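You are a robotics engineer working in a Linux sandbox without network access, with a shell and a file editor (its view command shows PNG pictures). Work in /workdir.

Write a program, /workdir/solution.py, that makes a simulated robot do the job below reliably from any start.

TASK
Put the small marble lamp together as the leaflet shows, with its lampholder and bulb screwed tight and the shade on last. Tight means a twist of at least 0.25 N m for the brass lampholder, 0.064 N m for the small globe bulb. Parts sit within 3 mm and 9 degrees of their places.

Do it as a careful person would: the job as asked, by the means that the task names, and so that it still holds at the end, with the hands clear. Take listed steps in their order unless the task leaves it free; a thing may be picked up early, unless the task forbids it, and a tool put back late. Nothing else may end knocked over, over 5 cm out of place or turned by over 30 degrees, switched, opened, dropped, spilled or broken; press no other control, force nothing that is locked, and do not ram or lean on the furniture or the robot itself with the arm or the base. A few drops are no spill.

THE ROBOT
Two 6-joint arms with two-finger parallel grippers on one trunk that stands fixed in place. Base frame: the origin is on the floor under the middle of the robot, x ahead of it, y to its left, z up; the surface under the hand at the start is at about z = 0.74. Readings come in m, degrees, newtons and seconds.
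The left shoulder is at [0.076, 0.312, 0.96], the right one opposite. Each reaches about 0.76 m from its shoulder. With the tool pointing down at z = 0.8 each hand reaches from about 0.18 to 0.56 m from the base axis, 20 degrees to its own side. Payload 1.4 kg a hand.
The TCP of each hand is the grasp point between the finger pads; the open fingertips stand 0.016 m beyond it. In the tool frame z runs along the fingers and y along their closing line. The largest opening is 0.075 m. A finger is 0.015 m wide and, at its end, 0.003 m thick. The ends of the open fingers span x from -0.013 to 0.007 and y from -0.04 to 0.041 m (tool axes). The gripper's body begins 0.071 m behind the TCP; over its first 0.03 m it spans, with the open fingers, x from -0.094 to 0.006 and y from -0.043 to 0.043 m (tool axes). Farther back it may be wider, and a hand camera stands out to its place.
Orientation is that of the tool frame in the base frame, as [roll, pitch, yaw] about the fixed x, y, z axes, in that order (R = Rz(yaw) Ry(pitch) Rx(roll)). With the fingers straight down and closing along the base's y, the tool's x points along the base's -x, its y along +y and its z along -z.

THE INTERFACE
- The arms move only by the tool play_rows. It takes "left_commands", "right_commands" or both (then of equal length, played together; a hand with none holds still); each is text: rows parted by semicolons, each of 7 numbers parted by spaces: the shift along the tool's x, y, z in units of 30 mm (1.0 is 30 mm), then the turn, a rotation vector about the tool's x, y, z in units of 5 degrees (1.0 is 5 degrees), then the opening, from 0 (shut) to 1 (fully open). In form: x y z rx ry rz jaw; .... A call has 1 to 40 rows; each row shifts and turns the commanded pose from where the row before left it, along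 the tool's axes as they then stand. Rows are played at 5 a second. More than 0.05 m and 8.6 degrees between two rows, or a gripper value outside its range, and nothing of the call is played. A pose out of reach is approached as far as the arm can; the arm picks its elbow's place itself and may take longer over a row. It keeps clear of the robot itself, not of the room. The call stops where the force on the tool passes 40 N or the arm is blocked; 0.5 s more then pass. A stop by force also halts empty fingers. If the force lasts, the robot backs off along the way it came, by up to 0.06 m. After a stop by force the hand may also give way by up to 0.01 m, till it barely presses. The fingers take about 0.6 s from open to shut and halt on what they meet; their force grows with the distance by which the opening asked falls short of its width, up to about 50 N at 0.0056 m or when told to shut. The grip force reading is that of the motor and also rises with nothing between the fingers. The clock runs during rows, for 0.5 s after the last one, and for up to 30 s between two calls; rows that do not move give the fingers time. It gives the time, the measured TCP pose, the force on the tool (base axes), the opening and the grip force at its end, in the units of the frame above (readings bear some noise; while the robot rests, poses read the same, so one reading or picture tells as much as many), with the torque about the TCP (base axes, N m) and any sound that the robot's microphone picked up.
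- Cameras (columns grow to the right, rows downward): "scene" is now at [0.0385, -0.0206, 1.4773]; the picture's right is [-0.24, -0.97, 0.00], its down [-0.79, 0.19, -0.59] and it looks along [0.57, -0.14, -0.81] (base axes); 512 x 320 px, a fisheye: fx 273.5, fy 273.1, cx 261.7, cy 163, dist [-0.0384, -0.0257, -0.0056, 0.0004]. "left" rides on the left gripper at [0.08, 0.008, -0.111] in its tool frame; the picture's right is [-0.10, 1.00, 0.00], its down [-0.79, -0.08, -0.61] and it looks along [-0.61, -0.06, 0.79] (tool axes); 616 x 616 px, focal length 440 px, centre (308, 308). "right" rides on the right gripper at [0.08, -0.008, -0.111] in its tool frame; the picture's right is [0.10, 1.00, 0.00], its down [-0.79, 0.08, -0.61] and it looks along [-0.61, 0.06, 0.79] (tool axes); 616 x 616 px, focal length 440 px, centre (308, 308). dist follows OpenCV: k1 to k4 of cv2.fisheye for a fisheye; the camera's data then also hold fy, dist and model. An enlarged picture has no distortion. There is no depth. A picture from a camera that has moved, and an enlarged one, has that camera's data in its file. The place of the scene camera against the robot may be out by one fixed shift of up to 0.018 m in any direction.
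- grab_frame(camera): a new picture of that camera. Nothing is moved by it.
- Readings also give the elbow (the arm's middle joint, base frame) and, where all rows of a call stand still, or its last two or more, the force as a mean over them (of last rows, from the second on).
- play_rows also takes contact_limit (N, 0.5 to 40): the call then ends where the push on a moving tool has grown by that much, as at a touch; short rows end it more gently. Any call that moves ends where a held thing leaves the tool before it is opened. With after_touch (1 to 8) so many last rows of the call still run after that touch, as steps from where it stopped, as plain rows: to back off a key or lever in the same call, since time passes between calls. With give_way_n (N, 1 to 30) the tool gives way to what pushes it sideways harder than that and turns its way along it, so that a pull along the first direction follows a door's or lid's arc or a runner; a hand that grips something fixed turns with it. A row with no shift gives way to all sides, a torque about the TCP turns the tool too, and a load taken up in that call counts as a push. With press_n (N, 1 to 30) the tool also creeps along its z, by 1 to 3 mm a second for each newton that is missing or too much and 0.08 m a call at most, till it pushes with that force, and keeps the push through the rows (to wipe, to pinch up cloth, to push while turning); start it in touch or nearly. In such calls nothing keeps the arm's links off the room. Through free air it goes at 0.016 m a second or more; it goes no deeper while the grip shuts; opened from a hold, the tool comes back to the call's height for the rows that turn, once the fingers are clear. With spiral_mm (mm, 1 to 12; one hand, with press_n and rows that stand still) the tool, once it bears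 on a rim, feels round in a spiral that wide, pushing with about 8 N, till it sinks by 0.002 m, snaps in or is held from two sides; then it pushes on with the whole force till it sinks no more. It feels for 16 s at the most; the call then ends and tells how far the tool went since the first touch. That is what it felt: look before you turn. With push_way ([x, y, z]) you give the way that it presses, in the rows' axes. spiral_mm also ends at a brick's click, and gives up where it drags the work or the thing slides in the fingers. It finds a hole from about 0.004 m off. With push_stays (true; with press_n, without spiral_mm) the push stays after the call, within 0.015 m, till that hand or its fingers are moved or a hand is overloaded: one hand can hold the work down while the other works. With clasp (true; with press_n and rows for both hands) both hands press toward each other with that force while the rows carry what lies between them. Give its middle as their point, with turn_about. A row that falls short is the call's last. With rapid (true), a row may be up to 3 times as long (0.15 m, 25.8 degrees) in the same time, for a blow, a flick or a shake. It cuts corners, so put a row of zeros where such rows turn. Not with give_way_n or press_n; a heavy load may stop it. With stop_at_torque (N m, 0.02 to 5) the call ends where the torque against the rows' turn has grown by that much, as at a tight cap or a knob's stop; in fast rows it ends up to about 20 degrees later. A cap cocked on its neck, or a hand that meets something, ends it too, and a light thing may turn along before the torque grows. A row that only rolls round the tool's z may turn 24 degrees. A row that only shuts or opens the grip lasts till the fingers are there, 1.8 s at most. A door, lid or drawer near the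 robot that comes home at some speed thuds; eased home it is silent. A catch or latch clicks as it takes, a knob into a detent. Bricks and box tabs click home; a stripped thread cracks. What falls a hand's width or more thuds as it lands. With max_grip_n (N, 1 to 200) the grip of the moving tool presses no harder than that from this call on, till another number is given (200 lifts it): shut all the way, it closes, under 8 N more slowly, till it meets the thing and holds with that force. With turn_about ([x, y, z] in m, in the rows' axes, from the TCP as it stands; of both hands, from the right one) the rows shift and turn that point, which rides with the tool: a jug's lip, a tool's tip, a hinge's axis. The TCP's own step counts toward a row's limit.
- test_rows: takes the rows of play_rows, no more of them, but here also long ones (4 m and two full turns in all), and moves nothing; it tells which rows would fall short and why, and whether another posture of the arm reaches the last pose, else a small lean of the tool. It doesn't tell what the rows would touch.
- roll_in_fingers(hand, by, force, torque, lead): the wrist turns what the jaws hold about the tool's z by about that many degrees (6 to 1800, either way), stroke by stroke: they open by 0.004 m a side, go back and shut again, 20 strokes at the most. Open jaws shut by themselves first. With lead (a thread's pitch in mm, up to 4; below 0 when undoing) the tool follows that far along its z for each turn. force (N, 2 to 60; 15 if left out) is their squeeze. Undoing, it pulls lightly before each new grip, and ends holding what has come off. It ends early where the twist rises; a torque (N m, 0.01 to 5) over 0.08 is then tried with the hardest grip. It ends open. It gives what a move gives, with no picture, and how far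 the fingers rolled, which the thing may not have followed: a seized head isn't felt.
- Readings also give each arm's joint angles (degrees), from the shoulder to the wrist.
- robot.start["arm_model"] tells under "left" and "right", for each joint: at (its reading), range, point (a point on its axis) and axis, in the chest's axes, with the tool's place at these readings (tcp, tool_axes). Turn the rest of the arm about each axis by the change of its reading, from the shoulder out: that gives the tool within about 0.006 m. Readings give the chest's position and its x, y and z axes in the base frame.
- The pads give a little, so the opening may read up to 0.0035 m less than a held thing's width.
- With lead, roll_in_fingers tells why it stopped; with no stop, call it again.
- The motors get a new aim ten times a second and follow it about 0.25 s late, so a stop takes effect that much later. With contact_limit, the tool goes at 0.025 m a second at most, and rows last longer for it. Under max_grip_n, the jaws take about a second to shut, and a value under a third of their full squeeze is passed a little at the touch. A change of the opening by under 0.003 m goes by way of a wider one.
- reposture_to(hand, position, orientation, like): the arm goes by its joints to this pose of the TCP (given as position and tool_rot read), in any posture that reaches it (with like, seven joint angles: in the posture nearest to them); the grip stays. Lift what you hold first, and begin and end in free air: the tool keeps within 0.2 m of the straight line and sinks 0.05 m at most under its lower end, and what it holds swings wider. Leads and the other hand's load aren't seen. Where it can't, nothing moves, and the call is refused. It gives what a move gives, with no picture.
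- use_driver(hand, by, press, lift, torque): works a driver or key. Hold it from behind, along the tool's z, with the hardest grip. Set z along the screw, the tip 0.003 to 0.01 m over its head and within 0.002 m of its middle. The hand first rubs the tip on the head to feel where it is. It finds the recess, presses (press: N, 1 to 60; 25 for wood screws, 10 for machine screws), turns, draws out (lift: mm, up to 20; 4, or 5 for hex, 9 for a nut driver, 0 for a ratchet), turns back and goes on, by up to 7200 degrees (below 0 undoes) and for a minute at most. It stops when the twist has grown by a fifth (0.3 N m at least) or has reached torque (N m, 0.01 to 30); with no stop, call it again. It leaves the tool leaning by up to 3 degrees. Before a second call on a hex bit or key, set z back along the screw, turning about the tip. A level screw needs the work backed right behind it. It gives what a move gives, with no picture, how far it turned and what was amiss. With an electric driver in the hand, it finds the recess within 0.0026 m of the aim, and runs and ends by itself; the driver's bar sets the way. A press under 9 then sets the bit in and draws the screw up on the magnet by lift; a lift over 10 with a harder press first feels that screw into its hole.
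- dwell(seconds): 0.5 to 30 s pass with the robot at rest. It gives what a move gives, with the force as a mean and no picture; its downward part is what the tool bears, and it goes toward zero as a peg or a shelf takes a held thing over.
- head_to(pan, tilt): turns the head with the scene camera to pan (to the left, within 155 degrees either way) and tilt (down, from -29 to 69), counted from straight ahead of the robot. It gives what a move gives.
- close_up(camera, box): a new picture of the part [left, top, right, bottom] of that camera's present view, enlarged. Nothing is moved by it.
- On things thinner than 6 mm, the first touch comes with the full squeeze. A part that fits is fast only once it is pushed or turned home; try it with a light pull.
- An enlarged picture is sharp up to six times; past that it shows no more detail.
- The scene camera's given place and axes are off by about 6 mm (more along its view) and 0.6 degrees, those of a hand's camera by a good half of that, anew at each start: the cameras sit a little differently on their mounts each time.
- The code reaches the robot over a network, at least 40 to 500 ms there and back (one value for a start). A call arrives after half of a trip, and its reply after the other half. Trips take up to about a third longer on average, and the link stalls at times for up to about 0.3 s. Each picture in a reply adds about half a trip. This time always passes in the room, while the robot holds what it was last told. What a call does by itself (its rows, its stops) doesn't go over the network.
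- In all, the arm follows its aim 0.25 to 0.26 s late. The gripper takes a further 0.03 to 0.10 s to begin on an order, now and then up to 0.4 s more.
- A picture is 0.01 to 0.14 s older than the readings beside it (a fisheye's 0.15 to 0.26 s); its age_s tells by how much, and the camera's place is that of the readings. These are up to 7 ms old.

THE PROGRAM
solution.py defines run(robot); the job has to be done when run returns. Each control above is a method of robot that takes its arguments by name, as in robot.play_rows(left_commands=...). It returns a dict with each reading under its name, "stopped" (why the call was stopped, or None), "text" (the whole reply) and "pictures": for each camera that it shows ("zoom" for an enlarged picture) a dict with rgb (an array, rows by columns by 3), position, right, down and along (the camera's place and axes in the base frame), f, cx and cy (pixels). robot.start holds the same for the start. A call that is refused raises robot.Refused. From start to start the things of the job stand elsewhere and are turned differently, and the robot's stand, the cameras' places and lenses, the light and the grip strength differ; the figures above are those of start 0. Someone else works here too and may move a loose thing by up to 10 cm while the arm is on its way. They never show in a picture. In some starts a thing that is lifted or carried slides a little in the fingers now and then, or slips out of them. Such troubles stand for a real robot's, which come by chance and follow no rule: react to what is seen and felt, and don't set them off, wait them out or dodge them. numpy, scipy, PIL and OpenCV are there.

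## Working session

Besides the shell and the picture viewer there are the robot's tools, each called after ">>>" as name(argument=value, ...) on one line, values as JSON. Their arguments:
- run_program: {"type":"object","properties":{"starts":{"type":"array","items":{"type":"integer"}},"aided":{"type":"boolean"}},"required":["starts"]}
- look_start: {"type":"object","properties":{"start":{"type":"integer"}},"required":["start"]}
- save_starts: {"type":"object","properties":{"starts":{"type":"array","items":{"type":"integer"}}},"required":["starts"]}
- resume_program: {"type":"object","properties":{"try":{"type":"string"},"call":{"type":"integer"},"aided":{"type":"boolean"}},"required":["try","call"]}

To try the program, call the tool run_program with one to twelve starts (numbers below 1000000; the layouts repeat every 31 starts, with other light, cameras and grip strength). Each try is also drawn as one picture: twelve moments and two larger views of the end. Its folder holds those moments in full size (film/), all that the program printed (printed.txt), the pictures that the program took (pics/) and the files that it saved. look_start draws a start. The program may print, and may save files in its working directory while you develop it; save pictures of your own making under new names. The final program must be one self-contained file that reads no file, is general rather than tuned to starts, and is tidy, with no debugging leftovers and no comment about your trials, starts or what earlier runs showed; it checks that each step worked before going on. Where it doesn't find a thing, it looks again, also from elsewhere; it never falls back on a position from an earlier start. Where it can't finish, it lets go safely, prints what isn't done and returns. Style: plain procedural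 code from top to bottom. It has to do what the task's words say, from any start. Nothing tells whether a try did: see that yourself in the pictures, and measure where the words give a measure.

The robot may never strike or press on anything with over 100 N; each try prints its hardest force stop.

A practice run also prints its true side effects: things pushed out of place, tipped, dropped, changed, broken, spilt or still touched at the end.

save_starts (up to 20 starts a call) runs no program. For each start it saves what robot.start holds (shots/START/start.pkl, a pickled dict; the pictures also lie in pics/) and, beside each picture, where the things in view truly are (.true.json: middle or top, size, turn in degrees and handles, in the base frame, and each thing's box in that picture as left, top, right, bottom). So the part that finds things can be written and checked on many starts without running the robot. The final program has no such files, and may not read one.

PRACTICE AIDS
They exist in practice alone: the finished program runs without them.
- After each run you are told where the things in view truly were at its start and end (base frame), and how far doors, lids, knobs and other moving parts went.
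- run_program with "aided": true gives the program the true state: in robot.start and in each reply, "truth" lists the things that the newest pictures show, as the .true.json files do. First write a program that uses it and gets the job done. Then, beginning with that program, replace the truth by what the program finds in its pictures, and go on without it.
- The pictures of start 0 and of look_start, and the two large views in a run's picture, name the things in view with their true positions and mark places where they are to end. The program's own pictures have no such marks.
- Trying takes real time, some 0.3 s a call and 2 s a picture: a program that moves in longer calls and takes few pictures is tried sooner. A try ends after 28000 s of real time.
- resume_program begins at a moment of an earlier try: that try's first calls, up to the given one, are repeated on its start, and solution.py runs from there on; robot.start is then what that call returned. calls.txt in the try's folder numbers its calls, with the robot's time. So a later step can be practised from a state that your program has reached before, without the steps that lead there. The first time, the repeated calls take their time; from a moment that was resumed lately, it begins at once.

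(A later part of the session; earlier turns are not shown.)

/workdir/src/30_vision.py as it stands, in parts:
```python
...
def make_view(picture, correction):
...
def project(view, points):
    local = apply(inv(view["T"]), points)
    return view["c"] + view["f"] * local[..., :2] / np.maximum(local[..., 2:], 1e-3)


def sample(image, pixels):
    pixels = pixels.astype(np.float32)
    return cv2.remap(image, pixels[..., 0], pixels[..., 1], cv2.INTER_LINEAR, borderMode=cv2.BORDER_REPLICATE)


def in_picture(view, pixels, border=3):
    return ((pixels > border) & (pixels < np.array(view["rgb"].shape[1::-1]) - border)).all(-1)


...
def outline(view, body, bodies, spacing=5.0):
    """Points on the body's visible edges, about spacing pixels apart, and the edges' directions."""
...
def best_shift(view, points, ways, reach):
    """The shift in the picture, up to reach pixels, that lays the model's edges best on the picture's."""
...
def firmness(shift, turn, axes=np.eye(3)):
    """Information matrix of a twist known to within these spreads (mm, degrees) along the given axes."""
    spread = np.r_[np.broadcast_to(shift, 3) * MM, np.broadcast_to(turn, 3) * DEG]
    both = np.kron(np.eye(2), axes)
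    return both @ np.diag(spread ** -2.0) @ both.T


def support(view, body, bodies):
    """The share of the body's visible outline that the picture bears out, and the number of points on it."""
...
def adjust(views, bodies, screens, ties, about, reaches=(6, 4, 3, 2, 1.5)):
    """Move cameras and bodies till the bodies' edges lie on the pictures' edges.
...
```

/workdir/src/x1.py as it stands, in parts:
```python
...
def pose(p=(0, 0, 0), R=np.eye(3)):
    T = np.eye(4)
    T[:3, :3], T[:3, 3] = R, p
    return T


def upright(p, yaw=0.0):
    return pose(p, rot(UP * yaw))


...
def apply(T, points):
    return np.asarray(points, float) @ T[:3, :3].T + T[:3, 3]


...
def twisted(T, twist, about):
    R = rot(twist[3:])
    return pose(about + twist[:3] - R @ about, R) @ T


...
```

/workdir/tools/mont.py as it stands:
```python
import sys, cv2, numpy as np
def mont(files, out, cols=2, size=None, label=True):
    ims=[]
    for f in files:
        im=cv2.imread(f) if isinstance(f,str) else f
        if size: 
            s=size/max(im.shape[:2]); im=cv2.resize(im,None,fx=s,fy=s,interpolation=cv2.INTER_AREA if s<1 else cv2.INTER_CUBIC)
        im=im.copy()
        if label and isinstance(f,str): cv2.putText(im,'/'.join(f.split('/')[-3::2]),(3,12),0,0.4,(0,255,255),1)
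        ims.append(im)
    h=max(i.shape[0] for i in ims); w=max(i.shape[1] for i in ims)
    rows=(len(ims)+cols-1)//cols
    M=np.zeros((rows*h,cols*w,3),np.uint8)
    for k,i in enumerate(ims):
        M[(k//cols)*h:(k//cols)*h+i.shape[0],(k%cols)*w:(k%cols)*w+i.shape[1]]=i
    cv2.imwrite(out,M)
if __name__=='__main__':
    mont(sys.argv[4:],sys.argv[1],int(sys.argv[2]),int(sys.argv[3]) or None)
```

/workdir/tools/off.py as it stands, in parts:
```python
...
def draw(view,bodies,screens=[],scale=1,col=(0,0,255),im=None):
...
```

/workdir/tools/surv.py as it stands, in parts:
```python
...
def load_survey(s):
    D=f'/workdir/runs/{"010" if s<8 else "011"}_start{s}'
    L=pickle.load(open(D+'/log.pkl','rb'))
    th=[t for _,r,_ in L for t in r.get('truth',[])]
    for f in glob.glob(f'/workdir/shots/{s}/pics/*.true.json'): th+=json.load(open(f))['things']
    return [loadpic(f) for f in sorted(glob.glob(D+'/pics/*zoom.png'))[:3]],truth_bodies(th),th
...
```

```bash
cd /workdir && cat > src/20_shapes.py <<'E'


# ---------------------------------------------------------------- shapes (given in millimetres)

def solid(points_mm, seen=True, hides=True):
    """A convex piece: its face planes, and its edges with the normals of the two faces at each."""
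    points = np.asarray(points_mm, float) * MM
    hull = ConvexHull(points)
    normals = hull.equations[:, :3]
    edges = [[*points[np.delete(hull.simplices[i], k)], normals[i], normals[j]]
             for i, around in enumerate(hull.neighbors) for k, j in enumerate(around)
             if seen and i < j and normals[i] @ normals[j] < 0.99999]
    middle = (points.min(0) + points.max(0)) / 2
    return {"points": points, "planes": np.unique(hull.equations.round(7), axis=0), "hides": hides,
            "edges": np.array(edges).reshape(-1, 4, 3), "middle": middle,
            "radius": np.linalg.norm(points - middle, axis=1).max()}


def square(*levels, **kind):
    """A piece of square section from (width, height) levels."""
    return solid([(a * w / 2, b * w / 2, z) for w, z in levels for a in (-1, 1) for b in (-1, 1)], **kind)


def turned(*levels, **kind):
    """A round piece from (diameter, height) levels."""
    angles = np.arange(32) * np.pi / 16
    return solid([(d / 2 * np.cos(a), d / 2 * np.sin(a), z) for d, z in levels for a in angles], **kind)


def box(xs, ys, zs, **kind):
    return solid([(x, y, z) for x in xs for y in ys for z in zs], **kind)


def mark(section, width, z):
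    """The outline of a hole or ring on a level face."""
    return section((width, z), (width - 0.1, z + 0.01), hides=False)


def wire(*points_mm):
    """A line that shows from every side."""
    points = np.asarray(points_mm, float) * MM
    return {"points": points, "hides": False, "edges": np.array([[a, b, UP, -UP] for a, b in zip(points, points[1:])])}


def lifted(shape, height):
    return [solid((piece["points"] + UP * height) / MM, len(piece["edges"]) > 0, piece["hides"]) for piece in shape]


def block(below, above, height):
    return [square((below, 0), (above, height)), mark(square, 13.3, height), mark(square, 13.3, -0.01)]


def shade_shape():
    wall = [solid([(r * np.cos(a), r * np.sin(a), z) for a in (k * np.pi / 8 - 0.02, (k + 1) * np.pi / 8 + 0.02)
                   for r in (72, 74.5) for z in (0, 89)], seen=False) for k in range(16)]
    return wall + [turned((150, 0), (150, 90), hides=False), mark(turned, 58, 3), mark(turned, 46, 3)]


SHAPES = {
    "foot": [square((130, 0), (130, 22)), square((12, 22), (12, 172), (9, 176)), turned((7.8, 176), (7.8, 190))],
    "taper": block(52, 36, 60),
    "band": block(38, 38, 5),
    "green": block(36, 36, 14),
    "flared": block(36, 50, 50),
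    "holder": [turned((31, 0), (31, 19)), turned((56, 19), (56, 22)), turned((43, 22), (43, 38)),
               mark(turned, 15.3, 38)],
    "bulb": [turned((10, 0), (14, 2), (14, 15)),
             turned((17, 15), *[(40 * np.cos(a * DEG), 44 + 20 * np.sin(a * DEG)) for a in range(-24, 89, 14)])],
    "shade": shade_shape(),
    "ring": [turned((52, 0), (52, 15)), mark(turned, 15, 15)],
    "tray": [box((-35, 35), (-105, 105), (0, 5))] + [box((-25, 25), (y - 11, y + 11), (5, 15)) for y in (-70, 0, 70)],
    "leaflet": [solid([(x, y, z) for y in (-210, 210) for x, z in ((-96, 2), (40, 265), (96, 0))])],
}
E
cat > src/35_find.py <<'E'


# ---------------------------------------------------------------- finding things on the table

COLOUR = {"leaflet": "paper", "foot": "white", "shade": "linen", "tray": "yellow", "holder": "brass", "ring": "yellow",
          "taper": "white", "flared": "white", "bulb": "white", "green": "green", "band": "brass"}
YAWS = {"leaflet": np.arange(-28, 29, 4), "tray": np.arange(-90, 90, 6), "foot": np.arange(-45, 45, 5),
        "shade": [0], "holder": [0], "ring": [0], "bulb": [0]}
FLAT = 0.01


def mosaic(views):
    """One wide view from enlarged pictures that the scene camera took from the same place."""
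    f, size = 900.0, (1500, 720)
    rgb = np.zeros((*size[::-1], 3), np.float32)
    for view in sorted(views, key=lambda v: v["f"]):
        scale = f / view["f"]
        warp = np.c_[np.eye(2) * scale, np.array(size) / 2 - 0.5 - scale * view["c"]]
        inside = cv2.warpAffine(np.ones(view["rgb"].shape[:2], np.float32), warp, size) > 0.999
        rgb[inside] = cv2.warpAffine(view["rgb"], warp, size)[inside]
    read = views[0]["read"]
    picture = {"rgb": rgb, "position": read[:3, 3], "right": read[:3, 0], "down": read[:3, 1], "along": read[:3, 2],
               "f": f, "cx": size[0] / 2, "cy": size[1] / 2}
    return make_view(picture, views[0]["T"] @ inv(read))


def table_grid(step):
    x, y = np.meshgrid(np.arange(0.13, 0.86, step), np.arange(-0.62, 0.62, step), indexing="ij")
    return np.dstack([x, y, np.full_like(x, TABLE)])


def table_colour(view):
    pixels = project(view, table_grid(0.01)[8:45, 20:-20])
    return np.median(sample(view["rgb"], pixels)[in_picture(view, pixels)], axis=0)


def colour_masks(view, table):
    """Which pixels show which material, judged against the table's colour."""
    r, g, b = np.moveaxis(np.log((cv2.GaussianBlur(view["rgb"], (0, 0), 1) + 4) / (table + 4)), 2, 0)
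    red, yellow = r - g, g - b
    return {"white": (red < -0.07) & (red > -0.25) & (yellow < -0.08) & (g > -0.1),
            "paper": (red < -0.07) & (g > 0.3),
            "linen": (red < -0.035) & (red > -0.14) & (yellow > -0.03) & (yellow < 0.13) & (g > 0),
            "yellow": (yellow > 0.12) & (g > -0.1),
            "brass": (yellow > 0.29) & (g > -0.3),
            "green": red < -0.23}


def silhouette(view, bodies):
    mask = np.zeros(view["rgb"].shape[:2], np.uint8)
    for body in bodies:
        for piece in body["shape"]:
            points = apply(body["T"], piece["points"])
            if piece["hides"] and apply(inv(view["T"]), points)[:, 2].min() > 0.01:
                cv2.fillConvexPoly(mask, cv2.convexHull(project(view, points).round().astype(np.int32)), 1)
    return mask


def grown(mask, pixels):
    return cv2.dilate(mask, np.ones((2 * pixels + 1, 2 * pixels + 1), np.uint8)) > 0


def middle_of(body):
    points = np.concatenate([piece["points"] for piece in body["shape"]])
    return apply(body["T"], (points.min(0) + points.max(0)) / 2)


def slid(view, T, point, shift):
    """The pose moved on its level so that this point of it shifts by so many pixels."""
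    ray = view["T"][:3, :3] @ np.r_[project(view, point) + shift - view["c"], view["f"]]
    eye = view["T"][:3, 3]
    return pose(eye + ray * (point[2] - eye[2]) / ray[2] - point) @ T


def likeness(view, body, screens, colour):
    """How well both the edges and the coloured patch bear the body out (0 to 1)."""
    free = ~grown(silhouette(view, screens), 3)
    inside = silhouette(view, [body])
    patch = colour & free & grown(inside, int(0.012 * view["f"]))
    inside = (inside > 0) & free
    return support(view, body, screens)[0] * (patch & inside).sum() / ((patch | inside).sum() + 60)


def lay_on(view, body, screens, turns, reach):
    """Slide the body on its level by up to reach, trying these turns, till it lies best on the picture's edges."""
    middle, tries = middle_of(body), []
    pixels = reach * view["f"] / np.linalg.norm(middle - view["T"][:3, 3])
    for turn in turns:
        T = twisted(body["T"], np.r_[0, 0, 0, UP * turn], middle)
        points, ways = outline(view, dict(body, T=T), screens)
        if len(points):
            score, shift = best_shift(view, points, ways, pixels)
            tries.append((score, slid(view, T, points.mean(0), shift)))
    if tries:
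        body["T"] = max(tries, key=lambda entry: entry[0])[1]
        level = firmness([10, 10, FLAT], [FLAT, FLAT, 8 if len(turns) > 1 else FLAT])
        adjust([view], [body], screens, [(body, None, body["T"], level)], middle_of(body))


def candidates(view, kind, colour, count):
    """Places on the table with the most of that colour where such a thing would show."""
    points = SHAPES[kind][0 if kind == "foot" else -1 if kind == "bulb" else slice(None)]
    points = np.concatenate([piece["points"] for piece in np.atleast_1d(points)])
    width, grid = min(np.ptp(points[:, 1]), 0.15), table_grid(0.004)
    pixels = project(view, grid + UP * 0.6 * points[:, 2].max())
    share = cv2.GaussianBlur(sample(colour.astype(np.float32), pixels) * in_picture(view, pixels), (0, 0), width / 0.012)
    places = []
    while len(places) < count and share.max() > 0.15:
        places.append(grid[np.unravel_index(share.argmax(), share.shape)])
        share[np.linalg.norm(grid - places[-1], axis=2) < 0.8 * width] = 0
    return places


def find(view, colours, kind, known):
    """The best match for a thing of this kind that the known things don't explain, with its likeness."""
    colour = colours[COLOUR[kind]] & ~grown(silhouette(view, known), 3)
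    best = {"likeness": 0}
    for place in candidates(view, kind, colour, 6):
        thing = {"kind": kind, "shape": SHAPES[kind], "T": upright(place)}
        for reach in (0.12, 0.03) if kind in ("leaflet", "tray", "shade", "foot") else (0.03,):
            thing["T"] = upright(thing["T"][:3, 3])
            lay_on(view, thing, known, np.array(YAWS.get(kind, range(-45, 45, 9))) * DEG, reach)
        thing["likeness"] = likeness(view, thing, known, colour)
        best = max(best, thing, key=lambda entry: entry["likeness"])
    return best
E
cat > tools/t5.py <<'E'
from surv import *
import time
ims=[]
for s in map(int,sys.argv[1:]):
    P,W,th=load_survey(s);t0=time.time()
    v=mosaic([make_view(p,np.eye(4)) for p in P]);col=colour_masks(v,table_colour(v))
    known=[];out=[]
    for k in ('foot','shade','tray','holder','ring','flared','taper','bulb','green','green','leaflet'):
        b=find(v,col,k,known)
        if 'T' not in b: out.append(k+' NONE');continue
        known.append(b)
        e=min([np.linalg.norm(o['T'][:3,3]-b['T'][:3,3]) for o in W if o['kind']==k],default=0)
        out.append(f"{k[:3]} {b['likeness']:.2f} {e*1000:.0f}")
    print(s,f'{time.time()-t0:.0f}s',' | '.join(out),flush=True)
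    ims.append(cv2.resize(draw(v,known)[:620],None,fx=.6,fy=.6,interpolation=cv2.INTER_AREA))
mont(ims[:8],'/workdir/v/a.png',2)
E
cd tools && python3 t5.py 0 1 2 3 4 5 6 7 8 9 10 11 12 13 14 15
```

```text
0 5s foo 0.25 0 | sha 0.76 5 | tra 0.47 0 | hol 0.85 3 | rin 0.59 0 | fla 0.19 414 | tap 0.29 432 | bul 0.21 608 | gre 0.75 4 | gre 0.73 3 | lea 0.70 0
1 5s foo 0.26 326 | sha 0.62 8 | tra 0.45 0 | hol 0.80 9 | rin 0.56 0 | fla 0.18 572 | tap 0.20 475 | bul 0.11 507 | gre 0.73 12 | gre 0.53 13 | lea 0.71 0
2 5s foo 0.25 0 | sha 0.55 6 | tra 0.46 0 | hol 0.90 4 | rin 0.45 0 | fla 0.25 681 | tap 0.28 400 | bul 0.12 701 | gre 0.71 6 | gre 0.69 4 | lea 0.61 0
3 4s foo 0.24 309 | sha 0.58 21 | tra 0.50 0 | hol 0.69 20 | rin 0.59 0 | fla 0.31 610 | tap 0.31 734 | bul 0.14 572 | gre 0.74 18 | gre 0.73 15 | lea 0.57 0
4 5s foo 0.26 443 | sha 0.55 20 | tra 0.46 0 | hol 0.83 16 | rin 0.47 0 | fla 0.31 789 | tap 0.34 570 | bul 0.11 447 | gre 0.82 7 | gre 0.81 6 | lea 0.86 0
5 5s foo 0.27 484 | sha 0.63 14 | tra 0.51 0 | hol 0.12 264 | rin 0.70 0 | fla 0.25 509 | tap 0.27 767 | bul 0.12 657 | gre 0.80 15 | gre 0.71 15 | lea 0.70 0
6 5s foo 0.22 284 | sha 0.59 12 | tra 0.37 0 | hol 0.88 9 | rin 0.60 0 | fla 0.05 893 | tap 0.07 545 | bul 0.07 1075 | gre 0.73 9 | gre 0.73 11 | lea 0.66 0
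7 5s foo 0.46 28 | sha 0.56 24 | tra 0.36 0 | hol 0.82 27 | rin 0.63 0 | fla 0.23 573 | tap 0.26 633 | bul 0.10 478 | gre 0.77 37 | gre 0.71 32 | lea 0.84 0
8 5s foo 0.23 296 | sha 0.52 15 | tra 0.39 0 | hol 0.89 11 | rin 0.60 0 | fla 0.17 404 | tap 0.22 540 | bul 0.14 765 | gre 0.77 17 | gre 0.71 19 | lea 0.82 0
9 5s foo 0.24 381 | sha 0.72 21 | tra 0.47 0 | hol 0.76 16 | rin 0.60 0 | fla 0.23 507 | tap 0.28 365 | bul 0.12 599 | gre 0.71 19 | gre 0.63 19 | lea 0.68 0
10 5s foo 0.22 296 | sha 0.81 7 | tra 0.45 0 | hol 0.86 8 | rin 0.51 0 | fla 0.23 595 | tap 0.18 634 | bul 0.13 545 | gre 0.14 168 | gre 0.17 291 | lea 0.79 0
11 5s foo 0.22 378 | sha 0.60 23 | tra 0.38 0 | hol 0.80 14 | rin 0.62 0 | fla 0.17 530 | tap 0.21 716 | bul 0.14 331 | gre 0.14 76 | gre 0.18 201 | lea 0.84 0
12 5s foo 0.29 341 | sha 0.48 18 | tra 0.48 0 | hol 0.79 20 | rin 0.58 0 | fla 0.20 253 | tap 0.19 515 | bul 0.14 520 | gre 0.75 15 | gre 0.69 19 | lea 0.81 0
13 5s foo 0.35 0 | sha 0.45 23 | tra 0.39 0 | hol 0.87 10 | rin 0.55 0 | fla 0.21 372 | tap 0.23 372 | bul 0.14 248 | gre 0.81 11 | gre 0.79 8 | lea 0.66 0
14 4s foo 0.25 283 | sha 0.55 12 | tra 0.43 0 | hol 0.13 158 | rin 0.68 0 | fla 0.05 681 | tap 0.21 353 | bul 0.03 1053 | gre 0.73 11 | gre 0.72 11 | lea 0.64 0
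15 4s foo 0.24 354 | sha 0.60 20 | tra 0.46 0 | hol 0.46 12 | rin 0.58 0 | fla 0.31 655 | tap 0.30 724 | bul 0.15 499 | gre 0.74 12 | gre 0.69 8 | lea 0.77 0
```

View /workdir/v/a.png

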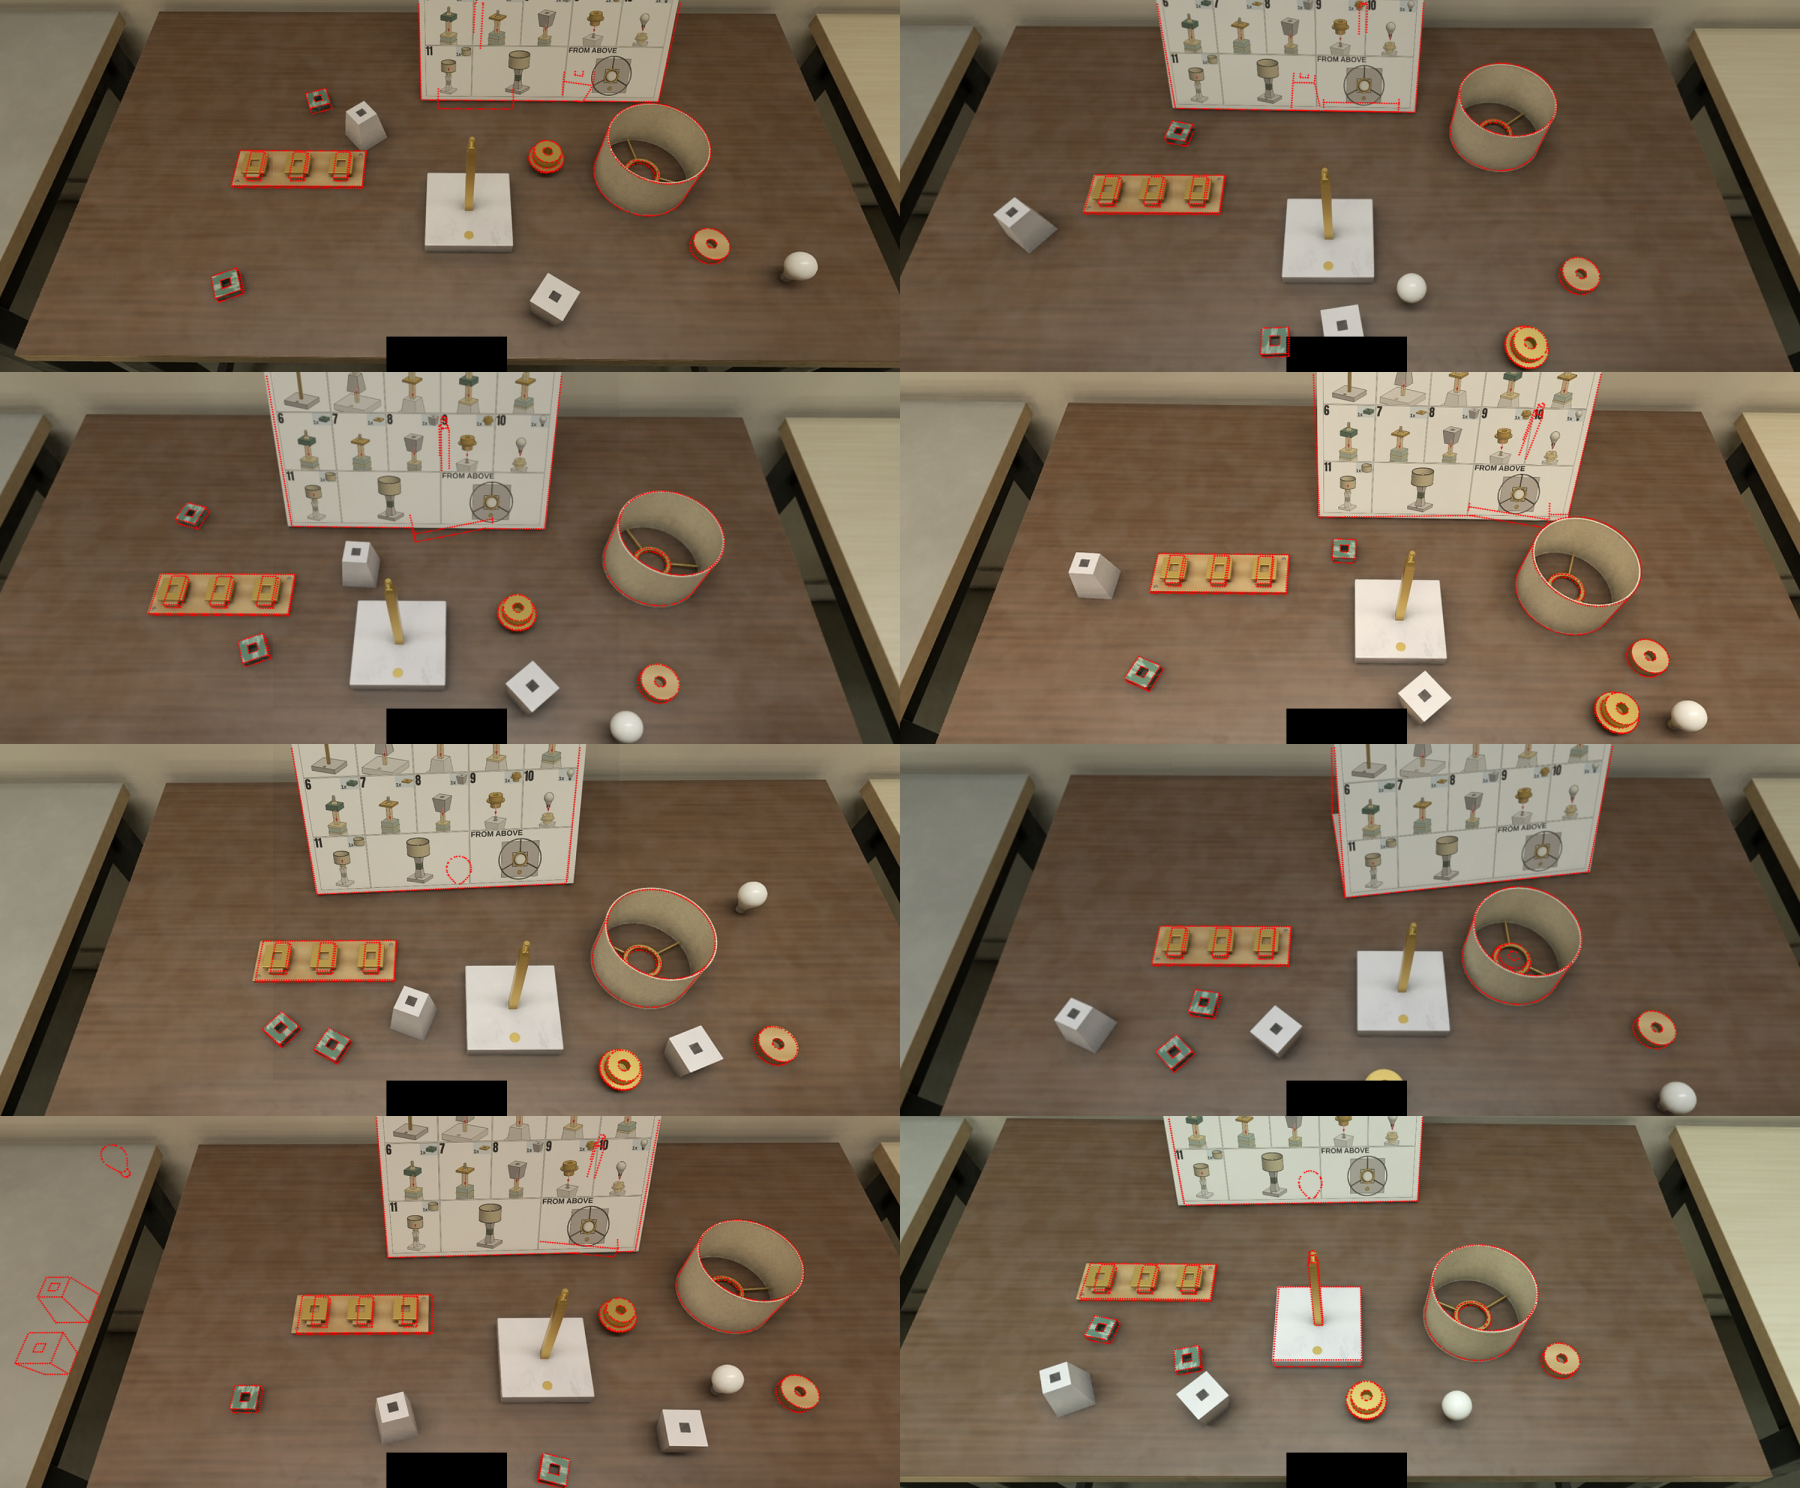

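```bash
cd /workdir && python3 - <<'E'
s=open('src/35_find.py').read()
s=s.replace('''"green": red < -0.23}''','''"green": (red < -0.23) & (g > -1)}''')
s=s.replace('''    points = SHAPES[kind][0 if kind == "foot" else -1 if kind == "bulb" else slice(None)]
    points = np.concatenate([piece["points"] for piece in np.atleast_1d(points)])
    width, grid = min(np.ptp(points[:, 1]), 0.15), table_grid(0.004)
    pixels = project(view, grid + UP * 0.6 * points[:, 2].max())
''','''    points = max((piece["points"] for piece in SHAPES[kind]), key=lambda p: np.ptp(p[:, 1]))
    width, grid = min(np.ptp(points[:, 1]), 0.15), table_grid(0.004)
    pixels = project(view, grid + UP * points[:, 2].mean())
''')
s=s.replace('''    best = {"likeness": 0}
''','''    _, patches, sizes, _ = cv2.connectedComponentsWithStats(colour.astype(np.uint8))
    largest = 8 * silhouette(view, [{"shape": SHAPES[kind], "T": upright([0.4, 0, TABLE])}]).sum()
    colour &= (sizes[:, cv2.CC_STAT_AREA] < largest)[patches]
    best = {"likeness": 0}
''')
s=s.replace("np.arange(-0.62, 0.62, step)","np.arange(-0.6, 0.6, step)")
open('src/35_find.py','w').write(s)
E
sed -i "s/('foot','shade','tray','holder','ring','flared','taper','bulb','green','green','leaflet')/('leaflet','foot','shade','tray','holder','ring','flared','taper','bulb','green','green')/" tools/t5.py; cd tools && python3 t5.py 8 9 10 11 12 13 14 15 0 1 2 3 4 5 6 7 
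```

```text
8 5s lea 0.83 0 | foo 0.45 18 | sha 0.53 15 | tra 0.39 0 | hol 0.89 11 | rin 0.60 0 | fla 0.59 17 | tap 0.78 16 | bul 0.66 11 | gre 0.77 17 | gre 0.71 19
9 5s lea 0.69 0 | foo 0.58 18 | sha 0.72 21 | tra 0.47 0 | hol 0.77 16 | rin 0.61 0 | fla 0.62 17 | tap 0.77 17 | bul 0.43 15 | gre 0.70 19 | gre 0.63 19
10 5s lea 0.80 0 | foo 0.73 9 | sha 0.81 7 | tra 0.45 0 | hol 0.86 8 | rin 0.53 0 | fla 0.68 8 | tap 0.84 9 | bul 0.92 10 | gre 0.75 9 | gre 0.71 9
11 5s lea 0.86 0 | foo 0.50 15 | sha 0.60 23 | tra 0.38 0 | hol 0.81 14 | rin 0.63 0 | fla 0.76 14 | tap 0.60 12 | bul 0.72 19 | gre 0.77 10 | gre 0.73 17
12 5s lea 0.83 0 | foo 0.55 18 | sha 0.48 18 | tra 0.48 0 | hol 0.79 20 | rin 0.59 0 | fla 0.80 21 | tap 0.57 15 | bul 0.63 16 | gre 0.74 15 | gre 0.69 19
13 5s lea 0.62 0 | foo 0.35 0 | sha 0.45 23 | tra 0.39 0 | hol 0.87 10 | rin 0.57 0 | fla 0.57 18 | tap 0.81 20 | bul 0.71 22 | gre 0.79 8 | gre 0.79 11
14 5s lea 0.65 0 | foo 0.64 12 | sha 0.55 12 | tra 0.44 0 | hol 0.13 158 | rin 0.69 0 | fla 0.71 12 | tap 0.87 11 | bul 0.63 14 | gre 0.73 11 | gre 0.72 11
15 5s lea 0.78 0 | foo 0.62 12 | sha 0.60 20 | tra 0.46 0 | hol 0.46 12 | rin 0.58 0 | fla 0.20 517 | tap 0.06 524 | bul 0.77 14 | gre 0.73 12 | gre 0.68 8
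0 5s lea 0.74 0 | foo 0.71 0 | sha 0.76 5 | tra 0.48 0 | hol 0.85 3 | rin 0.60 0 | fla 0.71 3 | tap 0.82 2 | bul 0.70 4 | gre 0.75 4 | gre 0.71 3
1 5s lea 0.72 0 | foo 0.69 11 | sha 0.63 8 | tra 0.45 0 | hol 0.81 9 | rin 0.58 0 | fla 0.34 12 | tap 0.85 17 | bul 0.84 11 | gre 0.73 12 | gre 0.52 13
2 5s lea 0.65 0 | foo 0.57 0 | sha 0.54 6 | tra 0.46 0 | hol 0.90 4 | rin 0.46 0 | fla 0.63 5 | tap 0.90 1 | bul 0.85 6 | gre 0.71 6 | gre 0.69 4
3 5s lea 0.60 0 | foo 0.51 18 | sha 0.58 21 | tra 0.50 0 | hol 0.70 20 | rin 0.59 0 | fla 0.72 16 | tap 0.89 13 | bul 0.43 22 | gre 0.74 18 | gre 0.73 15
4 5s lea 0.87 0 | foo 0.55 14 | sha 0.55 20 | tra 0.33 0 | hol 0.83 16 | rin 0.48 0 | fla 0.67 18 | tap 0.86 10 | bul 0.65 28 | gre 0.82 7 | gre 0.81 6
5 5s lea 0.70 0 | foo 0.58 16 | sha 0.63 14 | tra 0.51 0 | hol 0.14 267 | rin 0.70 0 | fla 0.61 16 | tap 0.87 14 | bul 0.61 17 | gre 0.80 15 | gre 0.71 15
6 5s lea 0.67 0 | foo 0.71 9 | sha 0.57 12 | tra 0.38 0 | hol 0.88 9 | rin 0.60 0 | fla 0.65 11 | tap 0.80 10 | bul 0.72 11 | gre 0.73 11 | gre 0.73 9
7 5s lea 0.85 0 | foo 0.46 28 | sha 0.56 25 | tra 0.36 0 | hol 0.83 27 | rin 0.65 0 | fla 0.62 31 | tap 0.86 36 | bul 0.75 25 | gre 0.77 37 | gre 0.71 32
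```

```bash
cd /workdir/tools && python3 calib2.py | grep -E "^007|   3"
```

```text
007_start10 left 38 38 raw [2.6 4.1 3.1 0.2 0.7 0.4]
   3 [0.49 0.72 1.28 0.13 0.16 0.19] [ 0.1 -0.1  0.3 -0.3 -0.4 -0.2 -2.3 -0.7  0.2 -0.7 -0.1  0.2  0.6  0.   1.1  1.1 -0.  -0.   0.2 -0.1  0.2  1. ]
007_start10 right 38 38 raw [1.7 6.3 5.6 2.3 1.  1.2]
   3 [1.36 0.56 1.58 0.12 0.36 0.25] [ 0.3 -0.2  0.4  0.8 -1.   0.5  0.9  0.2 -3.2  0.9 -0.1  0.   0.   0.3 -1.2 -2.7 -0.   0.1  0.6  4.9  2.  -3.9]
007_start4 left 37 38 raw [6.5 9.9 6.5 2.  3.1 1.6]
   3 [1.05 0.81 1.47 0.26 0.24 0.25] [-0.5  0.1  0.6 -1.7  1.1 -0.8 -0.9 -1.5 -1.7 -1.1 -0.9  0.3 -0.  -1.  -0.9 -1.1  0.1 -0.3 -0.2 -5.1  1.4 -0.8]
007_start4 right 37 38 raw [4.6 4.2 8.2 1.1 1.2 0.4]
   3 [0.95 0.71 0.85 0.16 0.13 0.17] [-0.1 -0.2  0.3  0.5  0.3  0.1 -1.1  0.5 -1.2  0.6 -0.4 -0.1  0.2  1.  -1.  -3.4  0.2  0.1  0.3  4.7 -0.  -3.3]
007_start7 left 38 38 raw [1.4 3.6 2.9 0.8 0.4 1.2]
   3 [0.91 1.2  1.32 0.24 0.28 0.17] [-0.1 -0.2  0.2 -0.6  0.3 -0.6 -0.6 -0.1  2.   0.1  0.4 -0.1  0.6 -0.3  1.5  1.3 -0.  -0.1  0.8 -2.3  0.1  1. ]
007_start7 right 38 38 raw [2.1 6.5 3.  0.7 2.2 0.9]
   3 [0.88 0.72 1.08 0.09 0.18 0.14] [ 0.2 -0.3  0.4 -0.4 -0.7 -0.6 -1.2  0.2  0.   0.3 -1.3 -0.2  0.2 -0.2 -0.8 -2.3 -0.  -0.1  0.4 -1.4  2.3 -3.2]
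```

```bash
cd /workdir && ls runs/009_start10/film | head -20; python3 tools/mont.py v/a.png 2 700 runs/008_start10/pics/729_left.png $(ls runs/009_start10/film/* | sed -n 6p)
```

```text
00_0s.png
01_6s.png
02_6s.png
03_12s.png
04_17s.png
05_17s.png
06_22s.png
07_22s.png
08_28s.png
09_34s.png
10_34s.png
11_34s.png
```

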